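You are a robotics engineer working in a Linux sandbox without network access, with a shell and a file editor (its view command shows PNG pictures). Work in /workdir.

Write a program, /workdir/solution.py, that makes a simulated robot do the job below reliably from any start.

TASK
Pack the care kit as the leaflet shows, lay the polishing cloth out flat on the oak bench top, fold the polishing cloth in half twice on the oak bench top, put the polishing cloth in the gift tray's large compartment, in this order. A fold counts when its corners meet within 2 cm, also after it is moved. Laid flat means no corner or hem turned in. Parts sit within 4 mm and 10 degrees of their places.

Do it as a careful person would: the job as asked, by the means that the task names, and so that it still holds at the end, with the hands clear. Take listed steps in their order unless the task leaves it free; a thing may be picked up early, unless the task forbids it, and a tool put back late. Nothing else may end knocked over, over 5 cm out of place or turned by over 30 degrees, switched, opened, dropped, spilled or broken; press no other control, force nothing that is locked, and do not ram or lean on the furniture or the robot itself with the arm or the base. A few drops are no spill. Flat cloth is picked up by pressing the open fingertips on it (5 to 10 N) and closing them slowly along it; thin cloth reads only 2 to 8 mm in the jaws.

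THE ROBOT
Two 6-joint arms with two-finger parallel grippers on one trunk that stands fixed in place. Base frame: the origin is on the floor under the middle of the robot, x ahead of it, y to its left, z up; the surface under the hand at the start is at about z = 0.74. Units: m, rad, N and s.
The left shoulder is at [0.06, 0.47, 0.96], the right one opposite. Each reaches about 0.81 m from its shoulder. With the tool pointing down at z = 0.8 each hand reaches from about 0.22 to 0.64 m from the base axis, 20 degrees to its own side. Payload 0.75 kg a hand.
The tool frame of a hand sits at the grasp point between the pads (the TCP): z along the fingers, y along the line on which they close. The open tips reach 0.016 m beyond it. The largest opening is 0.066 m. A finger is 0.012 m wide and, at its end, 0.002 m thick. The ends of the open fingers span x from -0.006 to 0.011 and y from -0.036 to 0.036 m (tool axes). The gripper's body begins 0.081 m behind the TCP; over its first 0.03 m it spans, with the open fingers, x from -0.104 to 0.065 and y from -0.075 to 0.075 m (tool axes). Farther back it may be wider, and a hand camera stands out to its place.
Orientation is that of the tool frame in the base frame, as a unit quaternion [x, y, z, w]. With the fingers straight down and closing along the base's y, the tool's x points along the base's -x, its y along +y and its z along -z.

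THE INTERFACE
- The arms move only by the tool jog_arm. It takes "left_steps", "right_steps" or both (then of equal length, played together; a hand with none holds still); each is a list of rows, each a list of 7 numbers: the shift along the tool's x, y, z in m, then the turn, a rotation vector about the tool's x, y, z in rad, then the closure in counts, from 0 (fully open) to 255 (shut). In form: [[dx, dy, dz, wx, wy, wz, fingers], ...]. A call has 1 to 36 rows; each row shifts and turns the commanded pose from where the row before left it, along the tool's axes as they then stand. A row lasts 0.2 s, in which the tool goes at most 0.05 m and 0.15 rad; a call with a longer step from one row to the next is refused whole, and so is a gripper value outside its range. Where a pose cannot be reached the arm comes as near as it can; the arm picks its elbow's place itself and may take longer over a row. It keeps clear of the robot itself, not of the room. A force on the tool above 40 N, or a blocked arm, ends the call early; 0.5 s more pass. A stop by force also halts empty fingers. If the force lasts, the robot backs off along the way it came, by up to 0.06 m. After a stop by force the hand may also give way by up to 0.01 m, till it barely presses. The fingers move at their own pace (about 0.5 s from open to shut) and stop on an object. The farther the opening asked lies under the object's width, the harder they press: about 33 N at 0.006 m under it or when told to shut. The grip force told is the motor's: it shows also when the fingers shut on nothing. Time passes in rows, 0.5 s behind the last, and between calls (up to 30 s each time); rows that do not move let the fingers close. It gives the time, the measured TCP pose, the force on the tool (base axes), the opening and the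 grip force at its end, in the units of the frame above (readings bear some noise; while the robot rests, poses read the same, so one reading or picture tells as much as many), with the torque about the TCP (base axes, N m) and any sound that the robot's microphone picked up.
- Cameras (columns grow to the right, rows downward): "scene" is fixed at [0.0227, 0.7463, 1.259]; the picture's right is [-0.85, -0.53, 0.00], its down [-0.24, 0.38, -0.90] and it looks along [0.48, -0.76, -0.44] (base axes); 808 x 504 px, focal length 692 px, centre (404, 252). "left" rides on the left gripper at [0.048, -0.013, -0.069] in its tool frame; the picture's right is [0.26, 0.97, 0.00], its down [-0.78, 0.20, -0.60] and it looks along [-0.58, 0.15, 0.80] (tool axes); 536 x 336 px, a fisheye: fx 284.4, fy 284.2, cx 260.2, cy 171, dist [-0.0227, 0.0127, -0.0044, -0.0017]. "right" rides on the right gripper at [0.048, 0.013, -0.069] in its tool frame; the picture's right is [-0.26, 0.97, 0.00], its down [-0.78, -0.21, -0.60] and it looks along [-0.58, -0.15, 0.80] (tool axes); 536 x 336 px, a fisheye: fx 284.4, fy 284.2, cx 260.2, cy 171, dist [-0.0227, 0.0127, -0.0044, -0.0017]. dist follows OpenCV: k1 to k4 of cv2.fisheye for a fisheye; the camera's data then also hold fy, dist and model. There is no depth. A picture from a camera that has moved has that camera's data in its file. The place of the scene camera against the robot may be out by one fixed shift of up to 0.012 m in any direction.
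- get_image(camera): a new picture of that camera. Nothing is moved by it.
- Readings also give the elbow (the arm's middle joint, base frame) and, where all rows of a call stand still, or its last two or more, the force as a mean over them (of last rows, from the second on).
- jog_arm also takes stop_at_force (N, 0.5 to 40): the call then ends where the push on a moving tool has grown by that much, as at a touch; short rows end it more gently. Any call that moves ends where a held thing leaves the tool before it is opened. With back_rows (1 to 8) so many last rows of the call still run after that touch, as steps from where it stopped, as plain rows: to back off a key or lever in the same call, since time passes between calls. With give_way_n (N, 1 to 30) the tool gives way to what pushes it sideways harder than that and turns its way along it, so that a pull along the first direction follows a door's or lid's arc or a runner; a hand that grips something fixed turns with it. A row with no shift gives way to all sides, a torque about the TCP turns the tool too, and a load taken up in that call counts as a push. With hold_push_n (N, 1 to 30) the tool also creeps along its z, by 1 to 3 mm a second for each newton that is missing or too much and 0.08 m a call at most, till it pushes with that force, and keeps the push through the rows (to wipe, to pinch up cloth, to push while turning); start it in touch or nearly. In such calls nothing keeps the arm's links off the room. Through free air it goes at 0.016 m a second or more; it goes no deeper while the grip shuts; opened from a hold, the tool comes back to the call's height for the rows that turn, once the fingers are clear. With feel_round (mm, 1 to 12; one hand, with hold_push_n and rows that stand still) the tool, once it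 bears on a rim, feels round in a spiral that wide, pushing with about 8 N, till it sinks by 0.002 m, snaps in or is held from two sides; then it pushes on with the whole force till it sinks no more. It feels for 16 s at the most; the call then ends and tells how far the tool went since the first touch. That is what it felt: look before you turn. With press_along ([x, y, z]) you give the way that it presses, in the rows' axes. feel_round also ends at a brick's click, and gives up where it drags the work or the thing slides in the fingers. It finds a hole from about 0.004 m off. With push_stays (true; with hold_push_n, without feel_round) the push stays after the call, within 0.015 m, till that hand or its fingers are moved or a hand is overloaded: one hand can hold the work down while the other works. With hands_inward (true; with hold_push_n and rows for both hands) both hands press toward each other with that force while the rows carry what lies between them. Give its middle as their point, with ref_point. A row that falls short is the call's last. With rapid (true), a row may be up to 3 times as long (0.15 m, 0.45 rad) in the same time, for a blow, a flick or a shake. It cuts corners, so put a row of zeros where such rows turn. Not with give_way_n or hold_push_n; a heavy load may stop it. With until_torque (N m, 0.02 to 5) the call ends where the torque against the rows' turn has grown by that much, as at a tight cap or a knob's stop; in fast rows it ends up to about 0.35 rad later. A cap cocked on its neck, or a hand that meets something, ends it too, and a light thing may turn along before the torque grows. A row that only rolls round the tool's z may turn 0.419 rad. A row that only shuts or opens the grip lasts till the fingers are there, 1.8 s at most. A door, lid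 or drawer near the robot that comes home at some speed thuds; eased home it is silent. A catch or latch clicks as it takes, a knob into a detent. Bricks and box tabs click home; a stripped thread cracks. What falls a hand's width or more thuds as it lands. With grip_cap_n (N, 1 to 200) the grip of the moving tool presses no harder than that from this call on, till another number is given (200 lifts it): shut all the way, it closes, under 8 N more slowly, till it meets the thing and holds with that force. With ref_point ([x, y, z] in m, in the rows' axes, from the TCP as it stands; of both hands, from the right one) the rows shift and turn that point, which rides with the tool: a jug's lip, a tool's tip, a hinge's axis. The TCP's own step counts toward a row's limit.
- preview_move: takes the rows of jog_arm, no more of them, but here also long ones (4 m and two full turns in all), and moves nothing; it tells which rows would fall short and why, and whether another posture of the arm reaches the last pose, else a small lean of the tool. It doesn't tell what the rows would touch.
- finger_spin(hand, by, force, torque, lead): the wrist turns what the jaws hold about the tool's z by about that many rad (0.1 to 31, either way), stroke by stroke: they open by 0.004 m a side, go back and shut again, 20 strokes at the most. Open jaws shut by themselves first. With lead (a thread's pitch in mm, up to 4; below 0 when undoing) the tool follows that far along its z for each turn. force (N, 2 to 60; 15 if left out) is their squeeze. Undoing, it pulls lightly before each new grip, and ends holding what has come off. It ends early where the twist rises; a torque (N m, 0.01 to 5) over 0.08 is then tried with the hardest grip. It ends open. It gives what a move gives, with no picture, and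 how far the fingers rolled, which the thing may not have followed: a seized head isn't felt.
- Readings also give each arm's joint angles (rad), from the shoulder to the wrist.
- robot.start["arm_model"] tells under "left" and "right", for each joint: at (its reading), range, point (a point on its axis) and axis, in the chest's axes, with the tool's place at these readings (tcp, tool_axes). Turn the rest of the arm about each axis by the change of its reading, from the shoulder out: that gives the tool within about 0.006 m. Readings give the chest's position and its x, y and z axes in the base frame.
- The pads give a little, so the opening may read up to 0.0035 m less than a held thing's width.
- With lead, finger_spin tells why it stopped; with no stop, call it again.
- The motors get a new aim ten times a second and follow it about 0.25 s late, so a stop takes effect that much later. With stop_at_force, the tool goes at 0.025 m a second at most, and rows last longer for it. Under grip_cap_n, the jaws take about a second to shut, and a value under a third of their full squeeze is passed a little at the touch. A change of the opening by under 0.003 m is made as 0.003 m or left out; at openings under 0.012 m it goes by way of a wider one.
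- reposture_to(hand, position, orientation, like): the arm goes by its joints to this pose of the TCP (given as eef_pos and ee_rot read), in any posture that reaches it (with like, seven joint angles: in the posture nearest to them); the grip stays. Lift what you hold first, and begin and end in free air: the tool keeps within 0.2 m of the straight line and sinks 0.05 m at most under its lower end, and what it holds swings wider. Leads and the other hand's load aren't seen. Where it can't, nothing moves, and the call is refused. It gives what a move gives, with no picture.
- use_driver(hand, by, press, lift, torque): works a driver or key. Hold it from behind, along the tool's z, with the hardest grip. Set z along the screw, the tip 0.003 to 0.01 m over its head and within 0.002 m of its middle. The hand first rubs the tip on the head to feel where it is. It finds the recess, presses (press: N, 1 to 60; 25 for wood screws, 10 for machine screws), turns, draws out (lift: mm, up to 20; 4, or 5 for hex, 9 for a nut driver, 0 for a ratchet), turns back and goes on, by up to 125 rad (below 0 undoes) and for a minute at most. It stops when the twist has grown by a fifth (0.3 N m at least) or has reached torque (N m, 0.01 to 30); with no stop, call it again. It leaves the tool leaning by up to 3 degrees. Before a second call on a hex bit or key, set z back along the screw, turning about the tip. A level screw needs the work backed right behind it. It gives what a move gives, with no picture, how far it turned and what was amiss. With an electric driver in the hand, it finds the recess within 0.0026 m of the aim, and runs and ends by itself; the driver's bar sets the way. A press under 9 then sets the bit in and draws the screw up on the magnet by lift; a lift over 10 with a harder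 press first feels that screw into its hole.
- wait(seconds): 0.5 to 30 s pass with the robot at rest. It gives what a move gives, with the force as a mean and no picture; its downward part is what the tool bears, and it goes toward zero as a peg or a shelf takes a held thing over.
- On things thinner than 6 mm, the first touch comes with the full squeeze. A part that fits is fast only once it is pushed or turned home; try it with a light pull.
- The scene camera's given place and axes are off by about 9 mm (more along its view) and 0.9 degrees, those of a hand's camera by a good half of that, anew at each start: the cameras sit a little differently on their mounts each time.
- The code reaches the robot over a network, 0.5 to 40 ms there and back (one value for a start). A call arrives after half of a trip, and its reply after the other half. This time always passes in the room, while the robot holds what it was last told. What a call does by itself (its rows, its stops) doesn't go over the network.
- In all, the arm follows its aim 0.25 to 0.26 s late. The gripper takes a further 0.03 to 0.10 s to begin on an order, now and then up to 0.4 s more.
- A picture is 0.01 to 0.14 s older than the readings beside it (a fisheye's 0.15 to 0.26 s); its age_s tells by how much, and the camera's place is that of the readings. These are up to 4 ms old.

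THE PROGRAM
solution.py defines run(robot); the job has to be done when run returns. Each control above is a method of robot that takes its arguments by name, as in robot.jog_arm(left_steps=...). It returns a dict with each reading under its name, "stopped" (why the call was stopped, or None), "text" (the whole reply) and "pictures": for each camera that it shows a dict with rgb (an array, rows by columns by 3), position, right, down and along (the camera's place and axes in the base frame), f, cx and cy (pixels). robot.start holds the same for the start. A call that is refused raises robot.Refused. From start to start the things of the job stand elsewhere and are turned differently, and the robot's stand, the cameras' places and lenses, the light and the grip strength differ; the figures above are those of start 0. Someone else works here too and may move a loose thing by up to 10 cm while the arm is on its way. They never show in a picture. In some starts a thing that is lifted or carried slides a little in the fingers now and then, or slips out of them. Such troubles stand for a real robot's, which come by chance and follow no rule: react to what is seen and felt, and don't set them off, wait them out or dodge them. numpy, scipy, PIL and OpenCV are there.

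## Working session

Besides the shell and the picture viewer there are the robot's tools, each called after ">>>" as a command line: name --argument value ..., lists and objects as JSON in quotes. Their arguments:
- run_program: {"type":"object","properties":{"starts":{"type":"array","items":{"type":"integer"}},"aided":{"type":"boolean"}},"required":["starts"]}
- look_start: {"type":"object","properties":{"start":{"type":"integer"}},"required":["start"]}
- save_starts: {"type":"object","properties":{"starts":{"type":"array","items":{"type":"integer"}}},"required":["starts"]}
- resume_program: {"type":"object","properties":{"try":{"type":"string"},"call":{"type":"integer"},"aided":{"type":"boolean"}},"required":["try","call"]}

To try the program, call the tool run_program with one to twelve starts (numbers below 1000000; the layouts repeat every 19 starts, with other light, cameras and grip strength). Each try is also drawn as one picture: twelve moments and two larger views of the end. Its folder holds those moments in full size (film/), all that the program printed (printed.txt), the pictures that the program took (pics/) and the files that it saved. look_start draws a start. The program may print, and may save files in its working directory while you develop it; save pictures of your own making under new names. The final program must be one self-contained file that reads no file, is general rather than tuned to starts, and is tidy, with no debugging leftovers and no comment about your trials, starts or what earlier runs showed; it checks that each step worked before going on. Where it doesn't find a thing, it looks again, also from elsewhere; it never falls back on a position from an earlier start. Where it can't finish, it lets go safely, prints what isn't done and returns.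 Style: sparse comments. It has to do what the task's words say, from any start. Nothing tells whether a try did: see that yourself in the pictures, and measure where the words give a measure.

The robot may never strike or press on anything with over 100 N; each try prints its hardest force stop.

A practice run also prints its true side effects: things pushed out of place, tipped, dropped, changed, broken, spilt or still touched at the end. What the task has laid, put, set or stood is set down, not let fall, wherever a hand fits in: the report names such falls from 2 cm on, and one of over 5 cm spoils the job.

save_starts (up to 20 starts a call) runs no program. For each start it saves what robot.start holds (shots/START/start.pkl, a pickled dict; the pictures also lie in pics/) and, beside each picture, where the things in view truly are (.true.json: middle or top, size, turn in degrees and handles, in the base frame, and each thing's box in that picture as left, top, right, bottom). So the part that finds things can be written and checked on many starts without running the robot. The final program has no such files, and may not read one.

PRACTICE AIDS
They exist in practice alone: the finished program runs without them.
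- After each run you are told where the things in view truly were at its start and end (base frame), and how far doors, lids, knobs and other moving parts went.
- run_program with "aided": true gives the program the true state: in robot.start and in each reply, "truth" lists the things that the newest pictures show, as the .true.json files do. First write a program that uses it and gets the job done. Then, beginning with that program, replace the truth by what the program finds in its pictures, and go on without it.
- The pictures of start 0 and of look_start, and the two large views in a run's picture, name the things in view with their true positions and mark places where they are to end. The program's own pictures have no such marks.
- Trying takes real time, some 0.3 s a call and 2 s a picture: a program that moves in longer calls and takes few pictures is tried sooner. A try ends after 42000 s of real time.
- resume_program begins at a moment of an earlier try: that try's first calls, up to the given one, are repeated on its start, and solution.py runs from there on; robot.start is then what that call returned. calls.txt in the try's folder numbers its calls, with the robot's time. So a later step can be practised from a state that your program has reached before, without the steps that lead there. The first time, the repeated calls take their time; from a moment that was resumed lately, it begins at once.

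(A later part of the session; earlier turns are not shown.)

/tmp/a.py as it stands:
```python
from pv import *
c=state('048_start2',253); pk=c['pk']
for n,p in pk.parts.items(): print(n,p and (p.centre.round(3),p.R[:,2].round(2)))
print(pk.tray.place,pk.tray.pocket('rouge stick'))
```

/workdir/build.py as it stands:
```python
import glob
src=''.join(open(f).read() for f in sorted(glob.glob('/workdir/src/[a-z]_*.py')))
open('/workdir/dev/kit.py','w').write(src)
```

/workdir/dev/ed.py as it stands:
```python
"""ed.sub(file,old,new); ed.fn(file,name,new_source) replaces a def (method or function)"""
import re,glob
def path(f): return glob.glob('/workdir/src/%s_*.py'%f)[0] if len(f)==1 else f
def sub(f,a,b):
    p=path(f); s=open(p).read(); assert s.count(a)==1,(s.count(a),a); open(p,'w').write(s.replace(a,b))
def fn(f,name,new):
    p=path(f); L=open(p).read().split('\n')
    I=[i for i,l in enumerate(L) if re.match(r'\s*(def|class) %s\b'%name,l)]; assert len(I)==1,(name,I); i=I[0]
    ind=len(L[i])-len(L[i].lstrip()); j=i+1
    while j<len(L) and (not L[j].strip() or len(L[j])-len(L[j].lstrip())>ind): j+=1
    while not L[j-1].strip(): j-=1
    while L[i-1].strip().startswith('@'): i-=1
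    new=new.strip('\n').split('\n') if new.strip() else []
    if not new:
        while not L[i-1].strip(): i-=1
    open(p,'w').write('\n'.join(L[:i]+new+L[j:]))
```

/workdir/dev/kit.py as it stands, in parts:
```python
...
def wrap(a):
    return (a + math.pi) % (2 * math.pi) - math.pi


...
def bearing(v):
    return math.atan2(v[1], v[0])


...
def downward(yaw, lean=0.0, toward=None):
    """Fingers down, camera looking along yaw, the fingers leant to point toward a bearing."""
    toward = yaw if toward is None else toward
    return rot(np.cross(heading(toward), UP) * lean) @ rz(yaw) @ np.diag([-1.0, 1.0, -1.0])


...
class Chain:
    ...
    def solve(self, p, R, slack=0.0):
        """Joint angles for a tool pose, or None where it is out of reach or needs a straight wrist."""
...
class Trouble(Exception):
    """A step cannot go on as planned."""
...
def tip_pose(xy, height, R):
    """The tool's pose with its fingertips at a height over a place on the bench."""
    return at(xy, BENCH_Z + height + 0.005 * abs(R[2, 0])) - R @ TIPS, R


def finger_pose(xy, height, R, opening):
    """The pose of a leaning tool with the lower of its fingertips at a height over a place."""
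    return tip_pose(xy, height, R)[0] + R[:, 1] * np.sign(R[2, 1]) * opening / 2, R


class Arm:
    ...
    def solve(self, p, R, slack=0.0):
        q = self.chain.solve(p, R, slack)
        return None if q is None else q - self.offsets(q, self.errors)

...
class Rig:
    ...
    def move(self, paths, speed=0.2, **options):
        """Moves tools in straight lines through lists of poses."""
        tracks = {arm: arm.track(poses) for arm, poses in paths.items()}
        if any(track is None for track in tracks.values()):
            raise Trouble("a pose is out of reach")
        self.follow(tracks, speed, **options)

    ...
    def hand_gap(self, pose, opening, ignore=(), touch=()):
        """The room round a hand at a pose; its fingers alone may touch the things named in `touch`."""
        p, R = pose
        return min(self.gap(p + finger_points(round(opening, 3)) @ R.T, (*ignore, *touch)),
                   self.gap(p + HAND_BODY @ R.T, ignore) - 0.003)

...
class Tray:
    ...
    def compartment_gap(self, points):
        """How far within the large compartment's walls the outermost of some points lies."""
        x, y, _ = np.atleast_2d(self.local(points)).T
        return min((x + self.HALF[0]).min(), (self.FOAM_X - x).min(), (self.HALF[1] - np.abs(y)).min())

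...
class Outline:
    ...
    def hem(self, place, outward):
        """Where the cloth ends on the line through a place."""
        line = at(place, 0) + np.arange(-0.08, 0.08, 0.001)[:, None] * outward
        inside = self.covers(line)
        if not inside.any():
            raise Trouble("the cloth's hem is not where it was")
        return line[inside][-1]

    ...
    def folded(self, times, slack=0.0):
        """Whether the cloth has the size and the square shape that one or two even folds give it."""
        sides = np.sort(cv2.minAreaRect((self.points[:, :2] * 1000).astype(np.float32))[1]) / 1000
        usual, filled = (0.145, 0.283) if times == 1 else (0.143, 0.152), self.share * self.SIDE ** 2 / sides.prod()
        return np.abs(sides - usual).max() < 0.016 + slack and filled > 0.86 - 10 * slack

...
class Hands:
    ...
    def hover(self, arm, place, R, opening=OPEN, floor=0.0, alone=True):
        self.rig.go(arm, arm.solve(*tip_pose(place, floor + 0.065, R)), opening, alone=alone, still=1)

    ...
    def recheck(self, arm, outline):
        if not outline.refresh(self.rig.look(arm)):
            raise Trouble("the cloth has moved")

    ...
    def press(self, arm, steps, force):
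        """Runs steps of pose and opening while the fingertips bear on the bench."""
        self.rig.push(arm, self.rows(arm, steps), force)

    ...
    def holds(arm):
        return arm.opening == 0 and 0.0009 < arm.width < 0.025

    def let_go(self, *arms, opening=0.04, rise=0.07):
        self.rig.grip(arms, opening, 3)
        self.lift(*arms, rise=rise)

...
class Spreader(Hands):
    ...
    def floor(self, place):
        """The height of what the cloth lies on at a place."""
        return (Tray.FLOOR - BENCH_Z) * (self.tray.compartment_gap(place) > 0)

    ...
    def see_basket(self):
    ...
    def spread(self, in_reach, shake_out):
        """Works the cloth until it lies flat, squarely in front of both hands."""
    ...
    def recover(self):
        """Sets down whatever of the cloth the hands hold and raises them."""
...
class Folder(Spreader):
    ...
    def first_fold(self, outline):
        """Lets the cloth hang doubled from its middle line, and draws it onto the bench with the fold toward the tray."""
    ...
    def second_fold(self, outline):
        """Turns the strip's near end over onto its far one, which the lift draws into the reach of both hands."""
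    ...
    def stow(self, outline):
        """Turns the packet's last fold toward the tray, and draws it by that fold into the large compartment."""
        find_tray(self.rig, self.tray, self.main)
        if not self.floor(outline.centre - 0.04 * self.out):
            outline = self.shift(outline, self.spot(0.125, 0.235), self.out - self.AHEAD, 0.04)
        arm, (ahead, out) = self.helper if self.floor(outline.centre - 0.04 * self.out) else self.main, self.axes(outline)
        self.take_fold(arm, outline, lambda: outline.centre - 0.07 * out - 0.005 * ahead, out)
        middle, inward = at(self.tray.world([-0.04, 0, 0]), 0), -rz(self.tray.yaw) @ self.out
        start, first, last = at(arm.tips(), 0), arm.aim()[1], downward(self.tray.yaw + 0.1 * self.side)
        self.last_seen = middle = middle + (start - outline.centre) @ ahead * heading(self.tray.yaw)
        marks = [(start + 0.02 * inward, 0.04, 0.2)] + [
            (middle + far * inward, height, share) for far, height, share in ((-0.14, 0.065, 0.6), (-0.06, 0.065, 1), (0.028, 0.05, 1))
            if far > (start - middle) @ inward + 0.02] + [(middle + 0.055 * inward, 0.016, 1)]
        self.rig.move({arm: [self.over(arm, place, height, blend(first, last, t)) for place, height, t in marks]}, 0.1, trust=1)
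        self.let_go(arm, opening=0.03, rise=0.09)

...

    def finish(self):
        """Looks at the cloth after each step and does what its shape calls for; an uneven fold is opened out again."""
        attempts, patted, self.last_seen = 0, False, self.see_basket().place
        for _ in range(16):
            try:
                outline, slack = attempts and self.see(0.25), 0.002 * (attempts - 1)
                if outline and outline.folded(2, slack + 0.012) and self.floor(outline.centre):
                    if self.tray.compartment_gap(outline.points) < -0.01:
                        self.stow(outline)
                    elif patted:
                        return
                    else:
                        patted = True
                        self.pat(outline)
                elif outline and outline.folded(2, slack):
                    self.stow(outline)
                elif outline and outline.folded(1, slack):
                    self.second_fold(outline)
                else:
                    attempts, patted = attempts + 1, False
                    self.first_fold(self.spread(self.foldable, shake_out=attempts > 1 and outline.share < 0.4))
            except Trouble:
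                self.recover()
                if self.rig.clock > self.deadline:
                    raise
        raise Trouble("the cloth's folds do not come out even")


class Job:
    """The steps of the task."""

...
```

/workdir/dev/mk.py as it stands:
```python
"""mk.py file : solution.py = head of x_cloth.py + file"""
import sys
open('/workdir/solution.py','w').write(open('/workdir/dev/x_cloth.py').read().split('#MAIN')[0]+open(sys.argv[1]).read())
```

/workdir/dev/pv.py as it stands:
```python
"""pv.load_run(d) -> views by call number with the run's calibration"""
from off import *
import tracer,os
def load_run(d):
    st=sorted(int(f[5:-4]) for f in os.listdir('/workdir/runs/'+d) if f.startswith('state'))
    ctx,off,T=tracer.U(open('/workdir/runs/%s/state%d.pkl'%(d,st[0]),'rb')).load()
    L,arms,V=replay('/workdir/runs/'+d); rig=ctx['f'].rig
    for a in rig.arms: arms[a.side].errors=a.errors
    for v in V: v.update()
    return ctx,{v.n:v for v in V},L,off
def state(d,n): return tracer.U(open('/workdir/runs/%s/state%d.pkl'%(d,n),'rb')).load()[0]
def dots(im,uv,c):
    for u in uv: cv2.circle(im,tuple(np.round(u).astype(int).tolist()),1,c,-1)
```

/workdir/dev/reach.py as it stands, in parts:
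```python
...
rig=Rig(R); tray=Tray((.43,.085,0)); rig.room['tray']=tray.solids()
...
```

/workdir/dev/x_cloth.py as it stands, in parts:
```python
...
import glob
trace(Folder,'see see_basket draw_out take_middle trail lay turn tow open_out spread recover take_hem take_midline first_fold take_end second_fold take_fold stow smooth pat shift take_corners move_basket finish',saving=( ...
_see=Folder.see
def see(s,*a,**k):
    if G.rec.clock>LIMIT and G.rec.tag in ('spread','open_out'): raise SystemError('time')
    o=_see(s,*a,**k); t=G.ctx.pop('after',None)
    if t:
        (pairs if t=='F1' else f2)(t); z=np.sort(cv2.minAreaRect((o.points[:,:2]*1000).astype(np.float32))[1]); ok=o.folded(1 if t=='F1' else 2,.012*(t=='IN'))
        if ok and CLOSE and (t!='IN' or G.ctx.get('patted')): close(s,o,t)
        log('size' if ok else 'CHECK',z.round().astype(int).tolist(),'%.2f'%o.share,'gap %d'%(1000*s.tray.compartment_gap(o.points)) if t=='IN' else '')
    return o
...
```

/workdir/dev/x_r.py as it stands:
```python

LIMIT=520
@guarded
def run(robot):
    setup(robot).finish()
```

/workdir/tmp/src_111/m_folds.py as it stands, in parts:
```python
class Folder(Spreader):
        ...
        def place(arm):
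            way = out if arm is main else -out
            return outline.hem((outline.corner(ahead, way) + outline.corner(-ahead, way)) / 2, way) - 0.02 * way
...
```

```bash
cd /workdir/dev; python3 - <<'EOF'
from ed import *
fn('m','take_fold','''
    def take_fold(self, arm, outline, place, inward, span=0.04, lean=0.6, follow=0.004):
        """Slips one finger under a folded edge and shuts the jaws, which meanwhile `follow` it inward."""
        def pose(depth, height, opening=span):
            return finger_pose(edge + depth * inward, self.floor(edge) + height, R, opening)
        R = downward(wrap(2 * bearing(inward) + math.pi) / 2, lean, bearing(inward))
        for bite in (0.008, 0.013, 0.018):
            self.hover(arm, outline.hem(place(), -inward), R, 0.04)
            self.recheck(arm, outline)
            edge = outline.hem(place(), -inward)
            if self.rig.hand_gap(pose(-0.014, 0.006), span, ("bench",)) < 0:
                raise Trouble("the hand has no room at the cloth")
            self.rig.move({arm: [pose(-0.014, 0.04), pose(-0.014, 0.014)]}, 0.08, opening=span, trust=1)
            self.rig.move({arm: [pose(-0.014, 0.001)]}, 0.04, trust=0)
            steps = [(-0.014, span), *np.linspace((-0.014, span), (bite, span), 5),
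                     *np.linspace((bite, span), (bite + follow, 0), 8)] + [(bite + follow, 0)] * 2
            self.press(arm, [(pose(depth, 0.001, width), width) for depth, width in steps], 3)
            if self.holds(arm):
                return
            self.let_go(arm, opening=0.02)
        raise Trouble("the cloth cannot be taken by its fold")
''')
sub('m','lambda: outline.centre - 0.07 * out - 0.005 * ahead, out)','lambda: outline.centre - 0.07 * out - 0.005 * ahead, out, 0.028, 0.78, 0.012)')
sub('m','(0.028, 0.05, 1))','(0.02, 0.05, 1))')
sub('m','(middle + 0.055 * inward, 0.016, 1)','(middle + 0.048 * inward, 0.016, 1)')
EOF
grep -n "stow\|tray\|see@\|pat@" ../runs/117_start1/log.txt | cut -c1-170 | tail -40; sed -n 1,200p x_cloth.py
```

```text
2:  11   19    see@4  share 0.44 c[582, -382] short 73  w65.9/65.9 [[696,-345,41],[529,-274,5],[453,-414,5],[624,-477,7]] 0.41
9:  42   85    see@36  share 0.34 c[441, -215] short 104  w65.9/65.9 [[468,-185,1],[397,-98,1],[389,-328,1],[511,-303,1]] 0.37
13:  63  131    see@57  share 0.35 c[441, -213] short 106  w65.9/65.6 [[468,-185,1],[397,-98,1],[389,-328,1],[511,-303,1]] 0.37
15:  74  155     see@68  share 0.35 c[401, -153] short 113  w65.9/65.6 [[427,-184,1],[521,-109,1],[292,-94,1],[302,-222,1]] 0.38
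20: 101  210      see@94  share 0.90 c[364, -230] short 31  w30.0/65.9 [[488,-384,1],[507,-115,4],[231,-89,-4],[225,-356,-26]] 0.96
24: 114  232    see@106  share 0.95 c[466, -229] short 14  w30.0/65.9 [[604,-375,1],[604,-100,4],[328,-97,1],[325,-363,3]] 0.99
26: 125  252    see@119  share 0.95 c[465, -229] short 14  w30.0/65.6 [[604,-375,1],[604,-100,4],[328,-97,1],[325,-363,3]] 0.99
28: 138  275    see@130  share 0.95 c[400, -185] short 13  w30.0/65.9 [[549,-321,1],[534,-50,4],[256,-60,1],[271,-328,3]] 1.00
34: 163  337   see@156  share 0.49 c[419, -124] short 80  w25.7/65.3 [[564,-169,1],[287,-193,1],[291,-198,4],[561,-178,4]] 0.50
38: 174  355     see@168  share 0.47 c[471, -166] short 85  w25.7/65.3 [[616,-214,1],[337,-226,1],[340,-231,4],[612,-223,4]] 0.50
45: 206  418   see@199  share 0.26 c[386, -128] short 119  w18.4/65.9 [[423,-212,1],[425,-203,11],[436,-203,4],[411,-215,4]] 0.27
49: 221  444     see@215  share 0.26 c[385, -249] short 107  w18.4/65.9 [[313,-310,1],[321,-309,10],[325,-320,4],[307,-300,4]] 0.28
52: 228  459      near right tray 3
53: 229  461   stow@206   w18.4/30.0 [[327,33,6],[334,41,15],[341,30,11],[323,41,9]] 0.25
54: 235  469   see@229  share 0.29 c[397, 105] short 101  w18.4/65.9 [[327,33,6],[334,41,15],[341,30,11],[323,41,9]] 0.25
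58: 241  477   stow@235 RAISED Trouble('the hand has no room at the cloth')
60: 250  493   see@241  share 0.29 c[398, 104] short 99  w40.5/65.9 [[327,33,6],[334,41,15],[341,30,11],[323,41,9]] 0.25
62: 256  501   stow@250 RAISED Trouble('the hand has no room at the cloth')
64: 263  515   see@256  share 0.29 c[398, 105] short 99  w40.5/65.9 [[327,33,6],[334,41,15],[341,30,11],[323,41,9]] 0.25
66: 269  522   stow@263 RAISED Trouble('the hand has no room at the cloth')
68: 276  536   see@269  share 0.29 c[398, 106] short 99  w40.5/65.9 [[327,33,6],[334,41,15],[341,30,11],[323,41,9]] 0.25
69: 282  544       near left tray 0
70: 283  546       near left tray 0
73: 284  547   stow@276 RAISED Stopped('stopped in row 2 (left hand): the force on the tool passed its limit at 53 N (the readings are from a
75: 295  565   see@286  share 0.30 c[398, 105] short 96  w30.0/65.9 [[328,31,6],[335,39,15],[342,28,11],[324,39,9]] 0.25
77: 301  573   stow@295 RAISED Trouble('the hand has no room at the cloth')
79: 310  589   see@301  share 0.30 c[399, 106] short 96  w40.0/65.9 [[328,31,6],[335,39,15],[342,28,11],[324,39,9]] 0.25
80: 314  599   pat@310   w40.0/6.2 [[328,31,6],[335,40,15],[343,29,11],[324,40,9]] 0.25
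81: 322  610   see@314  share 0.30 c[400, 107] short 96  w40.0/65.9 [[328,31,6],[335,40,15],[343,29,11],[324,40,9]] 0.25
import sys; sys.path[:0]=['/workdir/dev']
from tracer import *
import glob
trace(Folder,'see see_basket draw_out take_middle trail lay turn tow open_out spread recover take_hem take_midline first_fold take_end second_fold take_fold stow smooth pat shift take_corners move_basket finish',saving=('see',))
_see=Folder.see
def see(s,*a,**k):
    if G.rec.clock>LIMIT and G.rec.tag in ('spread','open_out'): raise SystemError('time')
    o=_see(s,*a,**k); t=G.ctx.pop('after',None)
    if t:
        (pairs if t=='F1' else f2)(t); z=np.sort(cv2.minAreaRect((o.points[:,:2]*1000).astype(np.float32))[1]); ok=o.folded(1 if t=='F1' else 2,.012*(t=='IN'))
        if ok and CLOSE and (t!='IN' or G.ctx.get('patted')): close(s,o,t)
        log('size' if ok else 'CHECK',z.round().astype(int).tolist(),'%.2f'%o.share,'gap %d'%(1000*s.tray.compartment_gap(o.points)) if t=='IN' else '')
    return o
Folder.see=see; LIMIT=700; CLOSE=0
def close(s,o,t):
    a,b=s.axes(o); tag=G.rec.tag; G.rec.tag='close'+t
    for k in dict(F1=(1,-1),F2=(1,),IN=(-1,))[t]:
        w=unit(k*a+b); inspect(s.rig,s.main,at(o.extreme(w)-.012*w,.745),.15,[(bearing(-w)+x,.6) for x in (-.6,.6)])
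    G.rec.tag=tag
for n,t in dict(first_fold='F1',second_fold='F2',stow='IN',pat='IN').items():
    def w(fn,t=t):
        def g(*a): fn(*a); G.ctx['after']=t; G.ctx['patted']=fn.__name__=='pat'
        return g
    setattr(Folder,n,w(getattr(Folder,n)))
def C(): return np.array(truth('polishing cloth')['own_corners'])+G.off
_pinch=Folder.pinch
def pinch(s,arm,*a):
    r=_pinch(s,arm,*a); s.rig.look(arm); c=C()-arm.tips(); log('pinch',arm.side,r,'%.1f'%(arm.width*1000),mm(min(c,key=norm))); return r
Folder.pinch=pinch
_grip=Rig.grip
def grip(s,arms,*a,**k):
    if G.rec.tag in ('first_fold','second_fold'): s.look(s.right); log('release',*[mm(x.tips()-[0,0,.74]) for x in arms],cloth())
    _grip(s,arms,*a,**k)
Rig.grip=grip
_play=Rig.play
def play(s,rows,*a,**k):
    if G.rec.tag=='second_fold' and len(rows)==2 and len(rows[s.left])==2: s.look(s.right); log('release',*[mm(x.tips()-[0,0,.74]) for x in rows],cloth())
    _play(s,rows,*a,**k)
Rig.play=play
_tm=Folder.take_midline
def tm(s,o): _tm(s,o); s.rig.look(s.main); log('pinched')
Folder.take_midline=tm
def at_state(robot,run):
    d='%s_start%d'%(run,start_no()); t=robot.start['clock']
    N=[int(re.search(r'state(\d+)',p).group(1)) for p in glob.glob('/workdir/runs/%s/state*.pkl'%d)]
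    call=min((abs(float(l.split()[1])-t),-int(l.split()[0])) for l in open('/workdir/runs/%s/calls.txt'%d) if l[0].isdigit())[1]*-1
    n=max(k for k in N if k<=call); return resume(robot,d,n,call if call>n else None)['f']
def pairs(t='F1'):
    c=C(); b=min(([c[0]-c[1],c[3]-c[2]],[c[0]-c[3],c[1]-c[2]]),key=lambda r:max(map(norm,r))); log(t,mm(b)); return max(map(norm,b))
def f2(t='F2'):
    c=C(); c=c[np.argsort(c[:,2])]; d=max(norm((a-b)[:2]) for a in c for b in c); log(t,mm(c[1:]-c[0]),mm(d),mm(max(norm(a-b) for a in c for b in c))); return d
def setup(robot):
    rig=Rig(begin(robot)); tray,bench,basket=cached(rig)
    rig.room['parts']=[Solid(tray.pocket(n)+UP*h/2,np.eye(3),(0,0,h/2),rad) for n,rad,h in zip(Tray.POCKETS,(.01,.022,.015,.025,.01),(.064,.048,.076,.046,.064))]
    f=Folder(rig,tray,bench,basket,-1); G.ctx=dict(f=f,home=basket,quiet=('basket','walls')); f.last_seen=basket.place
    return f
def variant():
    n=int(open('/workdir/tmp/n').read()); open('/workdir/tmp/n','w').write(str(n+1)); return eval(open('/workdir/tmp/v').read())[n]
#MAIN
@guarded
def run(robot):
    setup(robot).finish()
```

```bash
cd /workdir/runs; for d in 117_* 125_* 126_*; do echo $d $(grep -E "see@|IN " $d/log.txt | tail -2 | cut -c1-150) $(grep gap $d/log.txt | tail -1); done; sed -n 1,45p ../src/e_*.py
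```

```text
117_start0 229 457 see@223 share 0.26 c[398, 90] short 105 w18.5/66.0 [[336,17,6],[337,22,13],[344,11,10],[342,17,7]] 0.27 229 457 IN [[6, 0, 1], [8, -6, 4], [1, 5, 7]] 13 13 229 457 size [148, 148] 0.26 gap 6
117_start1 322 610 see@314 share 0.30 c[400, 107] short 96 w40.0/65.9 [[328,31,6],[335,40,15],[343,29,11],[324,40,9]] 0.25 322 610 IN [[-4, 9, 3], [15, -2, 5], [7, 9, 9]] 22 22 322 610 size [162, 169] 0.30 gap -9
117_start10 261 505 see@255 share 0.27 c[401, 88] short 103 w17.8/66.0 [[342,13,6],[331,25,17],[345,9,14],[348,9,7]] 0.27 261 505 IN [[6, -4, 1], [3, -4, 8], [-11, 12, 11]] 23 25 261 505 size [151, 151] 0.27 gap 8
117_start11 240 476 see@234 share 0.26 c[391, 89] short 103 w17.6/66.1 [[326,15,6],[323,24,12],[330,17,10],[332,13,8]] 0.26 240 476 IN [[6, -2, 2], [4, 2, 4], [-3, 9, 6]] 14 15 240 476 size [143, 151] 0.26 gap 8
117_start12 246 491 see@240 share 0.26 c[395, 92] short 103 w18.0/65.8 [[335,17,6],[333,25,15],[343,15,10],[343,13,9]] 0.27 246 491 IN [[8, -4, 3], [8, -2, 4], [-2, 8, 9]] 16 17 246 491 size [144, 148] 0.26 gap 5
117_start13 251 503 see@245 share 0.25 c[394, 95] short 102 w17.9/65.9 [[323,30,6],[328,29,14],[325,26,12],[327,31,9]] 0.25 251 503 IN [[4, 1, 3], [2, -4, 6], [5, -1, 8]] 5 9 251 503 size [147, 149] 0.25 gap 14
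117_start15 236 458 see@230 share 0.25 c[398, 89] short 106 w18.5/65.7 [[324,24,6],[331,27,12],[336,20,8],[332,21,7]] 0.27 236 458 IN [[8, -3, 1], [12, -4, 2], [7, 3, 6]] 13 13 236 458 size [143, 153] 0.25 gap 11
117_start16 290 592 see@284 share 0.26 c[399, 91] short 102 w18.0/66.0 [[336,16,6],[336,22,17],[343,17,8],[345,21,8]] 0.27 290 592 IN [[7, 1, 2], [9, 5, 2], [0, 6, 11]] 10 13 290 592 size [143, 152] 0.26 gap 6
117_start18 241 478 IN [[9, -1, 1], [18, 22, 5], [-6, 9, 6]] 28 29 247 488 see@241 share 0.28 c[391, 103] short 110 w17.9/66.0 [[322,35,6],[340,57,11],[331,34,7],[316,44,12]] 0.25 241 478 size [147, 170] 0.26 gap 4
117_start3 242 483 see@236 share 0.26 c[382, 84] short 108 w18.1/65.5 [[315,28,6],[314,19,6],[318,39,11],[321,28,9]] 0.25 242 483 IN [[-1, -9, 0], [6, 0, 3], [3, 11, 5]] 20 21 242 483 size [150, 156] 0.26 gap 8
117_start5 246 496 see@240 share 0.27 c[386, 69] short 104 w18.2/65.9 [[315,13,6],[317,11,13],[321,0,6],[318,15,8]] 0.27 246 496 IN [[6, -13, 0], [3, 2, 2], [2, -2, 7]] 15 15 246 496 size [152, 153] 0.27 gap 8
117_start7 260 511 see@254 share 0.27 c[397, 87] short 103 w17.7/66.0 [[336,11,6],[327,24,14],[336,14,8],[343,12,8]] 0.27 260 511 IN [[0, 3, 2], [7, 1, 2], [-9, 13, 8]] 20 21 260 511 size [145, 157] 0.27 gap 7
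125_start10 243 469 see@237 share 0.24 c[386, -258] short 105 w17.8/66.0 [[326,-329,1],[326,-325,23],[330,-329,15],[331,-332,2]] 0.25 264 489 IN [[4, -3, 2], [4, -1, 11], [2, 6, 19]] 9 20
126_start10 243 469 see@237 share 0.24 c[386, -258] short 105 w17.8/66.0 [[326,-329,1],[326,-325,23],[330,-329,15],[331,-332,2]] 0.25 264 490 IN [[7, -5, 1], [5, -6, 11], [0, 4, 19]] 11 21


class Tray:
    """The gift tray; its x axis runs from the large compartment to the foam with the pockets."""
    HALF = np.array([0.127, 0.11])
    TOP, FLOOR = BENCH_Z + 0.026, BENCH_Z + 0.0055
    FOAM_X, POCKET_X, PLAY = 0.0543, 0.089, 0.0015
    POCKETS = {"rouge stick": (0.0905, 0.01), "silver dip jar": (0.0445, 0.022), "gem wash bottle": (-0.0065, 0.015),
               "buffing block": (-0.05, None), "polish stick": (-0.0895, 0.01)}

    def __init__(self, place):
        self.place, self.contents = np.array(place, float), []
        rims = [(np.array([self.FOAM_X, y, self.TOP]), heading(0)) for y in np.arange(-0.09, 0.091, 0.008)]
        for y, radius in self.POCKETS.values():
            middle = np.array([self.POCKET_X, y, self.TOP])
            if radius:
                rims += [(middle + heading(a) * (radius + self.PLAY), heading(a))
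                         for a in np.arange(0, 2 * math.pi, 0.004 / radius)]
            else:
                rims += [(middle + p, n) for p, n in self.sides(np.array([0.025, 0.011]) + self.PLAY, 0.004)]
        self.rims = np.array(rims).transpose(1, 0, 2)
        self.outline = np.array(self.sides(self.HALF, 0.008)).transpose(1, 0, 2)

    @staticmethod
    def sides(half, step):
        return [(heading(k * math.pi / 2) * half[k % 2] + heading((k + 1) * math.pi / 2) * s, heading(k * math.pi / 2))
                for k in range(4) for s in np.arange(step - half[1 - k % 2], half[1 - k % 2] - step / 2, step)]

    @property
    def yaw(self):
        return self.place[2]

    def world(self, points, place=None):
        place = self.place if place is None else place
        return np.asarray(points) @ rz(place[2]).T + at(place, 0)

    def local(self, points):
        return (np.asarray(points) - at(self.place, 0)) @ rz(self.yaw)

    def pocket(self, name):
        return self.world([self.POCKET_X, self.POCKETS[name][0], self.FLOOR])

    def footprint(self, margin=0.0):
        return rectangle(self.place, self.yaw, self.HALF + margin)
```

```bash
cd /workdir/dev; python3 - <<'EOF'
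from ed import *
sub('m','(0.02, 0.05, 1))','(0.018, 0.05, 1))')
sub('m','(middle + 0.048 * inward, 0.016, 1)','(middle + 0.045 * inward, 0.016, 1)')
fn('m','finish','''
    def finish(self):
        """Looks at the cloth after each step and does what its shape calls for; an uneven fold is opened out again."""
        attempts, touches, self.last_seen = 0, [], self.see_basket().place
        for _ in range(16):
            try:
                outline, slack = attempts and self.see(0.25), 0.002 * (attempts - 1)
                if outline and outline.folded(2, slack + 0.012) and self.floor(outline.centre):
                    if self.tray.compartment_gap(outline.hem(outline.centre, self.out)) < -0.005 and len(touches) < 2:
                        touches.append(self.stow)
                    elif self.pat not in touches:
                        touches.append(self.pat)
                    elif self.tray.compartment_gap(outline.points) > -0.02:
                        return
                    else:
                        break
                    touches[-1](outline)
                elif outline and outline.folded(2, slack):
                    self.stow(outline)
                elif outline and outline.folded(1, slack):
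                    self.second_fold(outline)
                else:
                    attempts, touches = attempts + 1, []
                    self.first_fold(self.spread(self.foldable, shake_out=attempts > 1 and outline.share < 0.4))
            except Trouble:
                self.recover()
                if self.rig.clock > self.deadline:
                    raise
        raise Trouble("the cloth does not lie evenly folded in the compartment")
''')
EOF
python3 ../build.py; python3 mk.py x_r.py; python3 a.py stow | tail -20; python3 smoke.py 116_start4 2>&1 | tail -5
```

```text
5 stowin(-0.03, -0.05, 0.2) {'tray': 0}
5 stowin(0.03, -0.13, -0.2) {'tray': 0, 'parts': -6}
5 stowin(0.03, -0.13, 0.2) {'tray': 0}
5 stowin(0.03, -0.09, -0.2) {'tray': 0}
5 stowin(0.03, -0.09, 0.2) {'tray': 0}
5 stowin(0.03, -0.05, -0.2) {'tray': 0, 'parts': 5}
5 stowin(0.03, -0.05, 0.2) {'tray': 0}
14 stow(0.03, -0.03, -0.25) a pose is out of reach  [('stow', 2394), ('take_fold', 2302), ('hover', 1818), ('go', 667)]
14 stowin(-0.03, -0.13, -0.2) {'tray': 0}
14 stowin(-0.03, -0.13, 0.2) {'tray': 0}
14 stowin(-0.03, -0.09, -0.2) {'tray': 0}
14 stowin(-0.03, -0.09, 0.2) {'tray': 0}
14 stowin(-0.03, -0.05, -0.2) {'tray': 0}
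14 stowin(-0.03, -0.05, 0.2) {'tray': 0}
14 stowin(0.03, -0.13, -0.2) {'tray': 0, 'parts': -6}
14 stowin(0.03, -0.13, 0.2) {'tray': 0}
14 stowin(0.03, -0.09, -0.2) {'tray': 0}
14 stowin(0.03, -0.09, 0.2) {'tray': 0}
14 stowin(0.03, -0.05, -0.2) {'tray': 0, 'parts': 5}
14 stowin(0.03, -0.05, 0.2) {'tray': 0}
 223  446   pat@219   w18.3/6.3 [[314,25,6],[324,27,11],[326,24,11],[323,22,8]] 0.26
 229  456   IN [[9, -3, 2], [10, 2, 5], [12, -1, 5]] 12 13
 229  456   size [139, 155] 0.25 gap 9
 229  456  finish@0   w18.3/65.9 [[314,25,6],[324,27,11],[326,24,11],[323,22,8]] 0.26
```

```bash
cd /workdir/dev; python3 a.py 'stow\(' | head -30; grep -n "stow" a.py
```

```text
5 stow(-0.03, -0.03, -0.25) {'tray': 4}
5 stow(-0.03, -0.03, 0.25) {'tray': 4}
5 stow(-0.03, 0.03, -0.25) {'tray': 4}
5 stow(-0.03, 0.03, 0.25) {'tray': 4}
5 stow(0.03, -0.03, -0.25) a pose is out of reach  [('stow', 2394), ('take_fold', 2302), ('hover', 1818), ('go', 667)]
5 stow(0.03, -0.03, 0.25) {'tray': 4}
5 stow(0.03, 0.03, -0.25) {'tray': 4}
5 stow(0.03, 0.03, 0.25) {'tray': 4}
14 stow(0.03, -0.03, -0.25) a pose is out of reach  [('stow', 2394), ('take_fold', 2302), ('hover', 1818), ('go', 667)]
19:    T.update({'stow%s'%(v,):(lambda v=v:f.stow(O(f.spot(.125+v[0],.235+v[1]),(.07,.07),v[2]))) for v in itertools.product((-.03,.03),(-.03,.03),(-.25,.25))})
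20:    T.update({'stowin%s'%(v,):(lambda v=v:f.stow(O(at(tray.world([-.035+v[0],v[1],0]),0),(.07,.07),v[2]))) for v in itertools.product((-.03,.03),(-.13,-.09,-.05),(-.2,.2))})
```

```bash
cd /workdir; cat src/c_*.py src/d_*.py
```

```text
class Trouble(Exception):
    """A step cannot go on as planned."""


def shell(low, high, step=0.014):
    """Points on the edges of a box and on its face toward the fingertips."""
    axes = [np.linspace(a, b, math.ceil((b - a) / step) + 1) for a, b in zip(low, high)]
    points = np.array(list(itertools.product(*axes)))
    outer = np.isclose(points, low) | np.isclose(points, high)
    return points[(outer.sum(1) >= 2) | np.isclose(points[:, 2], high[2])]


HAND_BODY = np.vstack([shell((-0.022, -0.075, -0.108), (0.024, 0.075, -0.081)),
                       shell((-0.104, -0.022, -0.138), (-0.06, 0.022, -0.101)),
                       shell((0.035, -0.025, -0.1), (0.065, 0.025, -0.073)),
                       shell((-0.022, -0.03, -0.2), (0.022, 0.03, -0.125), 0.03)])
HAND_BALLS = np.array([[-0.08, 0, -0.118], [-0.04, 0, -0.12], [0.045, 0, -0.085], [0, 0, -0.135], [0, 0, -0.17]]
                      + [[0, y, z] for z in (-0.095, -0.055) for y in (-0.055, -0.02, 0.02, 0.055)]
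                      + [[0, -0.02, -0.012], [0, 0.02, -0.012]])
BALL_RADII = np.array([0.035] * 8 + [0.048] * 3 + [0.035] * 10 + [0.027] * 4 + [0.02] * 2)
TIPS = np.array([0.0035, 0.0, TIP])


@functools.lru_cache(maxsize=None)
def finger_points(width):
    depths = (0, 0.006, 0.012, 0.02, 0.028, 0.036, 0.045, 0.055, 0.065, 0.075)
    return np.vstack([finger_section(width, side, d) for side in (-1, 1) for d in depths])


def tip_pose(xy, height, R):
    """The tool's pose with its fingertips at a height over a place on the bench."""
    return at(xy, BENCH_Z + height + 0.005 * abs(R[2, 0])) - R @ TIPS, R


def finger_pose(xy, height, R, opening):
    """The pose of a leaning tool with the lower of its fingertips at a height over a place."""
    return tip_pose(xy, height, R)[0] + R[:, 1] * np.sign(R[2, 1]) * opening / 2, R


class Arm:
    """One arm and its camera. `errors` holds joint offsets, joint sag, and the camera's shift and turn."""
    SPREAD = np.array([0.03, 0.015, 0.015, 0.06, 0.03, 0.02] + [0.002, 0.002, 0.002] + [0.005] * 3 + [0.006] * 3)
    LAG = np.array([0.002, 0.019, 0.006, 0.0015, 0.003, 0.001])

    def __init__(self, start, side):
        self.side = side
        self.chain = Chain(start["arm_model"][side], np.array(start["chest position"]))
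        self.outward = math.copysign(1.0, self.chain.shoulder[1])
        self.errors = np.zeros(len(self.SPREAD))
        self.read(start)
        self.rest()
        self.opening, self.load = OPEN, np.zeros((0, 3))
        picture, (p, R) = start["pictures"][side], self.chain.pose(self.q)
        axes = np.column_stack([picture[k] for k in ("right", "down", "along")])
        self.nominal_mount = R.T @ (picture["position"] - p), Rotation.from_matrix(R.T @ axes).as_matrix()
        self.lens, self.gains = Lens(picture), np.ones(3, np.float32)

    def read(self, reply):
        q = self.chain.joints(reply[self.side + "_joint angles"])
        miss = np.array(reply[self.side + "_eef_pos"]) - self.chain.pose(q)[0]
        J = self.chain.jacobian(q)[:3]
        self.q = q + J.T @ np.linalg.solve(J @ J.T + 0.01 * np.eye(3), miss)
        self.width = reply[self.side + "_width"]
        self.force = np.array(reply[self.side + "_ft_force"])

    def rest(self):
        """Takes the measured pose as the commanded one."""
        self.goal, self.lead, self.command = self.q.copy(), np.zeros(6), self.chain.pose(self.q)

    def astray(self):
        (p, R), (wanted, facing) = self.pose(), self.aim()
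        return norm(p - wanted) > 0.045 or norm(rotvec(R.T @ facing)) > 0.2

    def offsets(self, q, errors):
        bend = np.array([0, math.sin(q[1] + self.chain.crook), math.sin(q[1] + q[2]) - 1, math.sin(q[3]), 0, 0])
        return errors[:6] + bend * np.r_[0, errors[6:9], 0, 0]

    def pose(self, q=None, errors=None):
        q = self.q if q is None else q
        return self.chain.pose(q + self.offsets(q, self.errors if errors is None else errors))

    def aim(self):
        return self.pose(self.goal)

    def solve(self, p, R, slack=0.0):
        q = self.chain.solve(p, R, slack)
        return None if q is None else q - self.offsets(q, self.errors)

    def leaning(self, p, R, slack=0.012):
        """R, leant away from the shoulder as little as brings the place p into reach."""
        axis = unit(np.cross(at(p - self.chain.shoulder, 0), UP))
        for lean in np.arange(0, 1.3, 0.02):
            leant = rot(axis * lean) @ R
            if self.chain.solve(p, leant, slack) is not None:
                return leant
        return R

    def track(self, poses, q=None, pieces=12):
        """Joint angles along straight lines through the poses, or None where the arm cannot follow."""
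        q, track = self.goal if q is None else q, []
        p0, R0 = self.pose(q)
        for p, R in poses:
            turn = rotvec(R0.T @ R)
            for t in np.arange(1, pieces + 1) / pieces:
                before, q = q, self.solve(p0 + t * (p - p0), R0 @ rot(turn * t))
                if q is None or np.abs(q - before).max() > 1.2:
                    return None
                track.append(q)
            p0, R0 = p, R
        return track

    def tips(self):
        p, R = self.pose()
        return p + R @ TIPS

    def upright(self, share=1.0):
        """The tool's orientation with a share of its lean taken out."""
        R = self.aim()[1]
        return blend(R, swing(R[:, 2], -UP) @ R, share)

    def balls(self, q):
        """The middles of balls that cover the arm and the hand."""
        points, _, p, R = self.chain.links(q + self.offsets(q, self.errors))
        return np.vstack([np.linspace(points[1], points[2], 6)[2:], np.linspace(points[2], points[3], 9)[1:],
                          p + HAND_BALLS @ R.T])

    def mount(self, errors=None):
        e = self.errors if errors is None else errors
        return self.nominal_mount[0] + e[9:12], rot(e[12:15]) @ self.nominal_mount[1]

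    def camera(self, q, errors=None):
        (p, R), (m, M) = self.pose(q, errors), self.mount(errors)
        return p + R @ m, R @ M

    def clear_pixels(self, width):
        """The part of the hand camera's picture that its own fingers leave free."""
        clear = (self.lens.grid[..., 2] > 0.5).astype(np.uint8)
        clear[[0, -1]] = clear[:, [0, -1]] = 0
        m, M = self.mount()
        for side in (-1, 1):
            tip, middle, back = (finger_section(width, side, d) for d in (0.0, 0.046, 0.075))
            bulge = np.array([[0, 0, 0], [0, side * 0.014, 0]] * 2)
            for solid in (np.vstack([tip, middle]), np.vstack([middle + bulge, back + bulge * 0.3])):
                t = np.linspace(0, 1, 6)[:, None, None, None]
                points = (solid[:, None] * t + solid[None] * (1 - t)).reshape(-1, 3)
                hull = cv2.convexHull(np.round(self.lens.pixels((points - m) @ M)).astype(np.int32))
                cv2.fillConvexPoly(clear, hull, 0)
        return cv2.erode(clear, disc(2))

    def facing(self, target, distance, R, ray=(-0.3, 0.0, 0.95)):
        """The tool's place from which its camera has the target ahead of the fingertips."""
        return np.asarray(target, float) - R @ (unit(ray) * distance + self.mount()[0])

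    def row(self, q, opening):
        """The jog row to joint angles q; it leads each joint by what its friction holds back."""
        change = np.clip(self.lead + 10 * (q - self.goal), -self.LAG, self.LAG) - self.lead
        p0, R0 = self.command
        for share in (1.0, 0.5, 0.2, 0.0):
            p1, R1 = self.chain.pose(q + self.lead + share * change)
            if norm(p1 - p0) < 0.049:
                break
        shift, turn = R0.T @ (p1 - p0), rotvec(R0.T @ R1)
        shift, turn = shift / max(1.0, norm(shift) / 0.0495), turn / max(1.0, norm(turn) / 0.148)
        self.goal, self.lead, self.opening = q, self.lead + share * change, opening
        self.command = p0 + R0 @ shift, R0 @ rot(turn)
        return [*map(float, shift), *map(float, turn), round(255 * (1 - opening / OPEN))]


class Stopped(Trouble):
    """The robot ended a move early."""


class Rig:
    """Both arms and the cameras."""

    def __init__(self, robot):
        self.robot, self.clock = robot, robot.start["clock"]
        self.left, self.right = self.arms = Arm(robot.start, "left"), Arm(robot.start, "right")
        self.scene_lens = Lens(robot.start["pictures"]["scene"])
        self.room = {"bench": [Solid((0.7, 0, BENCH_Z - 0.1), np.eye(3), (0.6, 1.0, 0.1))],
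                     "trunk": [Solid((0, 0, 0.7), np.eye(3), (0.178, 0.6, 0.135))]}

    def other(self, arm):
        return self.right if arm is self.left else self.left

    def look(self, arm=None):
        name = arm.side if arm else "scene"
        return View(self.robot.get_image(camera=name)["pictures"][name], arm.lens if arm else self.scene_lens, arm)

    def play(self, rows, trust=0.5, **options):
        """Runs jog rows; `trust` is how much of the miss at the end is put down to the commanded pose."""
        count = len(next(iter(rows.values())))
        for i in range(0, count, 36):
            try:
                reply = self.robot.jog_arm(**{a.side + "_steps": r[i:i + 36] for a, r in rows.items()}, **options)
            except self.robot.Refused as refusal:
                reply = dict(self.robot.wait(seconds=0.5), stopped=str(refusal))
            self.clock = reply["clock"]
            for arm in self.arms:
                arm.read(reply)
            astray = i + 36 >= count and trust and any(arm.astray() for arm in rows)
            if reply["stopped"] or astray:
                for arm in rows:
                    arm.rest()
                raise Stopped(reply["stopped"] or "an arm has not got to its goal")
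        for arm in rows:
            arm.command = arm.chain.pose(arm.goal + arm.lead + trust * (arm.q - arm.goal))

    def follow(self, tracks, speed=0.2, opening=None, still=0, **options):
        """Moves along tracks of joint angles, of one length for both arms, at a limited pace."""
        tracks = {a: np.vstack([a.goal] + list(t)) for a, t in tracks.items()}
        cost = 1e-6
        for arm, track in tracks.items():
            poses = [arm.chain.pose(q) for q in track]
            cost = np.maximum(cost, [max(norm(b[0] - a[0]) / min(0.2 * speed, 0.042), norm(rotvec(a[1].T @ b[1])) / 0.12)
                                     for a, b in zip(poses, poses[1:])])
            cost = np.maximum(cost, np.abs(np.diff(track, axis=0)).max(1) / 0.14)
        clock = np.r_[0, np.cumsum(cost)]
        times = np.linspace(0, clock[-1], math.ceil(clock[-1]) + 1)[1:]
        if clock[-1] > 2 and speed > 0.05:
            times = np.r_[0.3 * times[0], times[:-1], clock[-1] - 0.3 * times[0], clock[-1]]
        rows = {}
        for arm, track in tracks.items():
            steps = np.column_stack([np.interp(times, clock, column) for column in track.T])
            width = arm.opening if opening is None else opening
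            rows[arm] = [arm.row(q, width) for q in list(steps) + [steps[-1]] * still]
        self.play(rows, **options)

    def move(self, paths, speed=0.2, **options):
        """Moves tools in straight lines through lists of poses."""
        tracks = {arm: arm.track(poses) for arm, poses in paths.items()}
        if any(track is None for track in tracks.values()):
            raise Trouble("a pose is out of reach")
        self.follow(tracks, speed, **options)

    def home_in(self, arm, pose, point):
        """Comes down to a pose until a point of the tool reads true; friction then acts alike on the way on down."""
        p, R = pose
        q, back = arm.solve(p, R), arm.solve(p + 0.008 * UP, R)
        if q is None or back is None:
            raise Trouble("a pose is out of reach")
        back += 0.004 * np.sign(back - q)
        for _ in range(4):
            self.play({arm: [arm.row(k, arm.opening) for k in (back, back, (back + q) / 2, q, q)]}, trust=0.6)
            place, facing = arm.pose()
            if norm((place + facing @ point - p - R @ point) * (1, 1, 0.25)) < 0.0011:
                return

    def push(self, arm, rows, force, **options):
        """Runs rows while the tool bears down with a force."""
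        with contextlib.suppress(Stopped):
            self.play({arm: rows}, trust=0, hold_push_n=force, press_along=(-arm.aim()[1][2]).tolist(), **options)
            arm.goal = arm.q.copy()
            p, R = arm.chain.pose(arm.q + arm.lead)
            arm.command = p - 0.003 * UP, R

    def grip(self, arms, opening, rows=1, **options):
        steps = {a: [a.row(a.goal, w) for w in np.linspace(a.opening, opening, rows + 1)[1:]] for a in arms}
        self.play(steps, trust=0.0, **options)

    def gap(self, points, ignore=()):
        """The least distance from points to the known things in the room."""
        return min(solid.gaps(points).min() for name, solids in self.room.items() if name not in ignore
                   for solid in solids)

    def hand_gap(self, pose, opening, ignore=(), touch=()):
        """The room round a hand at a pose; its fingers alone may touch the things named in `touch`."""
        p, R = pose
        return min(self.gap(p + finger_points(round(opening, 3)) @ R.T, (*ignore, *touch)),
                   self.gap(p + HAND_BODY @ R.T, ignore) - 0.003)

    def arm_gap(self, arm, q, opening=None):
        (p, R), opening = arm.pose(q), arm.opening if opening is None else opening
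        points = np.vstack([finger_points(round(opening, 3)), HAND_BODY, arm.load])
        return min(self.gap(p + points @ R.T), self.gap(arm.balls(q)[3:12]) - 0.03)

    def apart(self, arm, q, other_q=None):
        other = self.other(arm)
        offsets = arm.balls(q)[:, None] - other.balls(other.goal if other_q is None else other_q)
        return float((np.linalg.norm(offsets, axis=-1) - BALL_RADII - BALL_RADII[:, None]).min())

    def route(self, arm, q, opening):
        """Joint angles by which the arm gets to q clear of the room and the other arm, or None."""
        def raised(q, z, pull):
            p, R = arm.pose(q)
            p = at(p - pull * unit(at(p - arm.chain.shoulder, 0)), max(z, p[2]))
            lifted = arm.solve(p, arm.leaning(p, R))
            return q if lifted is None or np.abs(lifted - q).max() > 1.2 else lifted

        def clear(way):
            track = np.vstack([np.linspace(a, b, int(np.abs((b - a) * [1, 1, 1, 0.4, 0.4, 0.2]).max() / 0.04) + 2)[1:]
                               for a, b in zip(way, way[1:])])
            for k in track:
                p = arm.pose(k)[0]
                need = min([0.018] + [gap - 0.003 + 0.1 * max(0.0, norm(p - place) - 0.04) for place, gap in ends])
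                if self.arm_gap(arm, k, opening) < need or self.apart(arm, k) < between:
                    return None
            return track
        ends = [(arm.pose(k)[0], self.arm_gap(arm, k, opening)) for k in (arm.goal, q)]
        between = min(0.015, self.apart(arm, arm.goal) - 0.003)
        for z, pull in ((0, 0), (0.84, 0), (0.87, 0), (0.9, 0), (0.93, 0), (0.96, 0.06), (0.87, 0.15), (1.05, 0.04), (1.05, 0.15)):
            track = clear([arm.goal, raised(arm.goal, z, pull), raised(q, z, pull), q] if z else [arm.goal, q])
            if track is not None:
                return track
        return None

    def go(self, arm, q, opening=None, speed=0.2, alone=True, **options):
        """Takes an arm through free air to joint angles q; if it works alone, the other one makes way."""
        if q is None:
            raise Trouble("a pose is out of reach")
        widest = max(arm.opening, opening or 0.0, arm.width)
        track = self.route(arm, q, widest)
        if track is None and alone:
            self.park(self.other(arm))
            track = self.route(arm, q, widest)
        if track is None:
            raise Trouble(f"there is no free way for the {arm.side} arm")
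        self.follow({arm: track}, speed, opening, **options)

    def park(self, arm):
        """Takes an arm out of the way; if the other one blocks it, that one goes first."""
        def withdraw(arm):
            q = arm.solve(arm.chain.shoulder + [0.27, -0.05 * arm.outward, 0.07], downward(0))
            if np.abs(q - arm.goal).max() > 0.1:
                self.go(arm, q, alone=False)
        try:
            withdraw(arm)
        except Trouble:
            withdraw(self.other(arm))
            withdraw(arm)
```

```bash
cd /workdir/dev; python3 - <<'EOF'
from ed import *
sub('m','''        R = downward(wrap(2 * bearing(inward) + math.pi) / 2, lean, bearing(inward))
        for bite''','''        for share in (1, 0.85, 0.7):
            R = downward(wrap(2 * bearing(inward) + math.pi) / 2, share * lean, bearing(inward))
            if arm.solve(*tip_pose(outline.hem(place(), -inward), 0.065, R), 0.002) is not None:
                break
        for bite''')
EOF
python3 ../build.py; python3 mk.py x_r.py; python3 a.py 'stow\(|f2' | tail -30
```

```text
5 stow(-0.03, -0.03, -0.25) {'tray': 4}
5 stow(-0.03, -0.03, 0.25) {'tray': 4}
5 stow(-0.03, 0.03, -0.25) {'tray': 4}
5 stow(-0.03, 0.03, 0.25) {'tray': 4}
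5 stow(0.03, -0.03, -0.25) a pose is out of reach ('right', 0, [426, -154, 762], 'from', array([ 0.81,  1.19,  0.67, -0.24,  1.87,  1.  ]), 'to', None) [('stow', 2397), ('take_fold', 2311), ('move', 590)]
5 stow(0.03, -0.03, 0.25) {'tray': 4}
5 stow(0.03, 0.03, -0.25) {'tray': 4}
5 stow(0.03, 0.03, 0.25) {'tray': 4}
14 stow(0.03, -0.03, -0.25) a pose is out of reach ('right', 0, [421, -148, 762], 'from', array([ 0.81,  1.2 ,  0.64, -0.25,  1.91,  1.13]), 'to', None) [('stow', 2397), ('take_fold', 2311), ('move', 590)]
```

```bash
cd /workdir/dev; python3 - <<'EOF'
from ed import *
sub('m','''            if arm.solve(*tip_pose(outline.hem(place(), -inward), 0.065, R), 0.002) is not None:
''','''            if arm.solve(*finger_pose(outline.hem(place(), -inward) - 0.02 * inward, 0, R, span), 0.002) is not None:
''')
EOF
python3 ../build.py; python3 mk.py x_r.py; python3 a.py 'stow\(|f2' | tail -30
```

```text
5 stow(-0.03, -0.03, -0.25) {'tray': 4}
5 stow(-0.03, -0.03, 0.25) {'tray': 4}
5 stow(-0.03, 0.03, -0.25) {'tray': 4}
5 stow(-0.03, 0.03, 0.25) {'tray': 4}
5 stow(0.03, -0.03, -0.25) {'tray': 4}
5 stow(0.03, -0.03, 0.25) {'tray': 4}
5 stow(0.03, 0.03, -0.25) {'tray': 4}
5 stow(0.03, 0.03, 0.25) {'tray': 4}
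```

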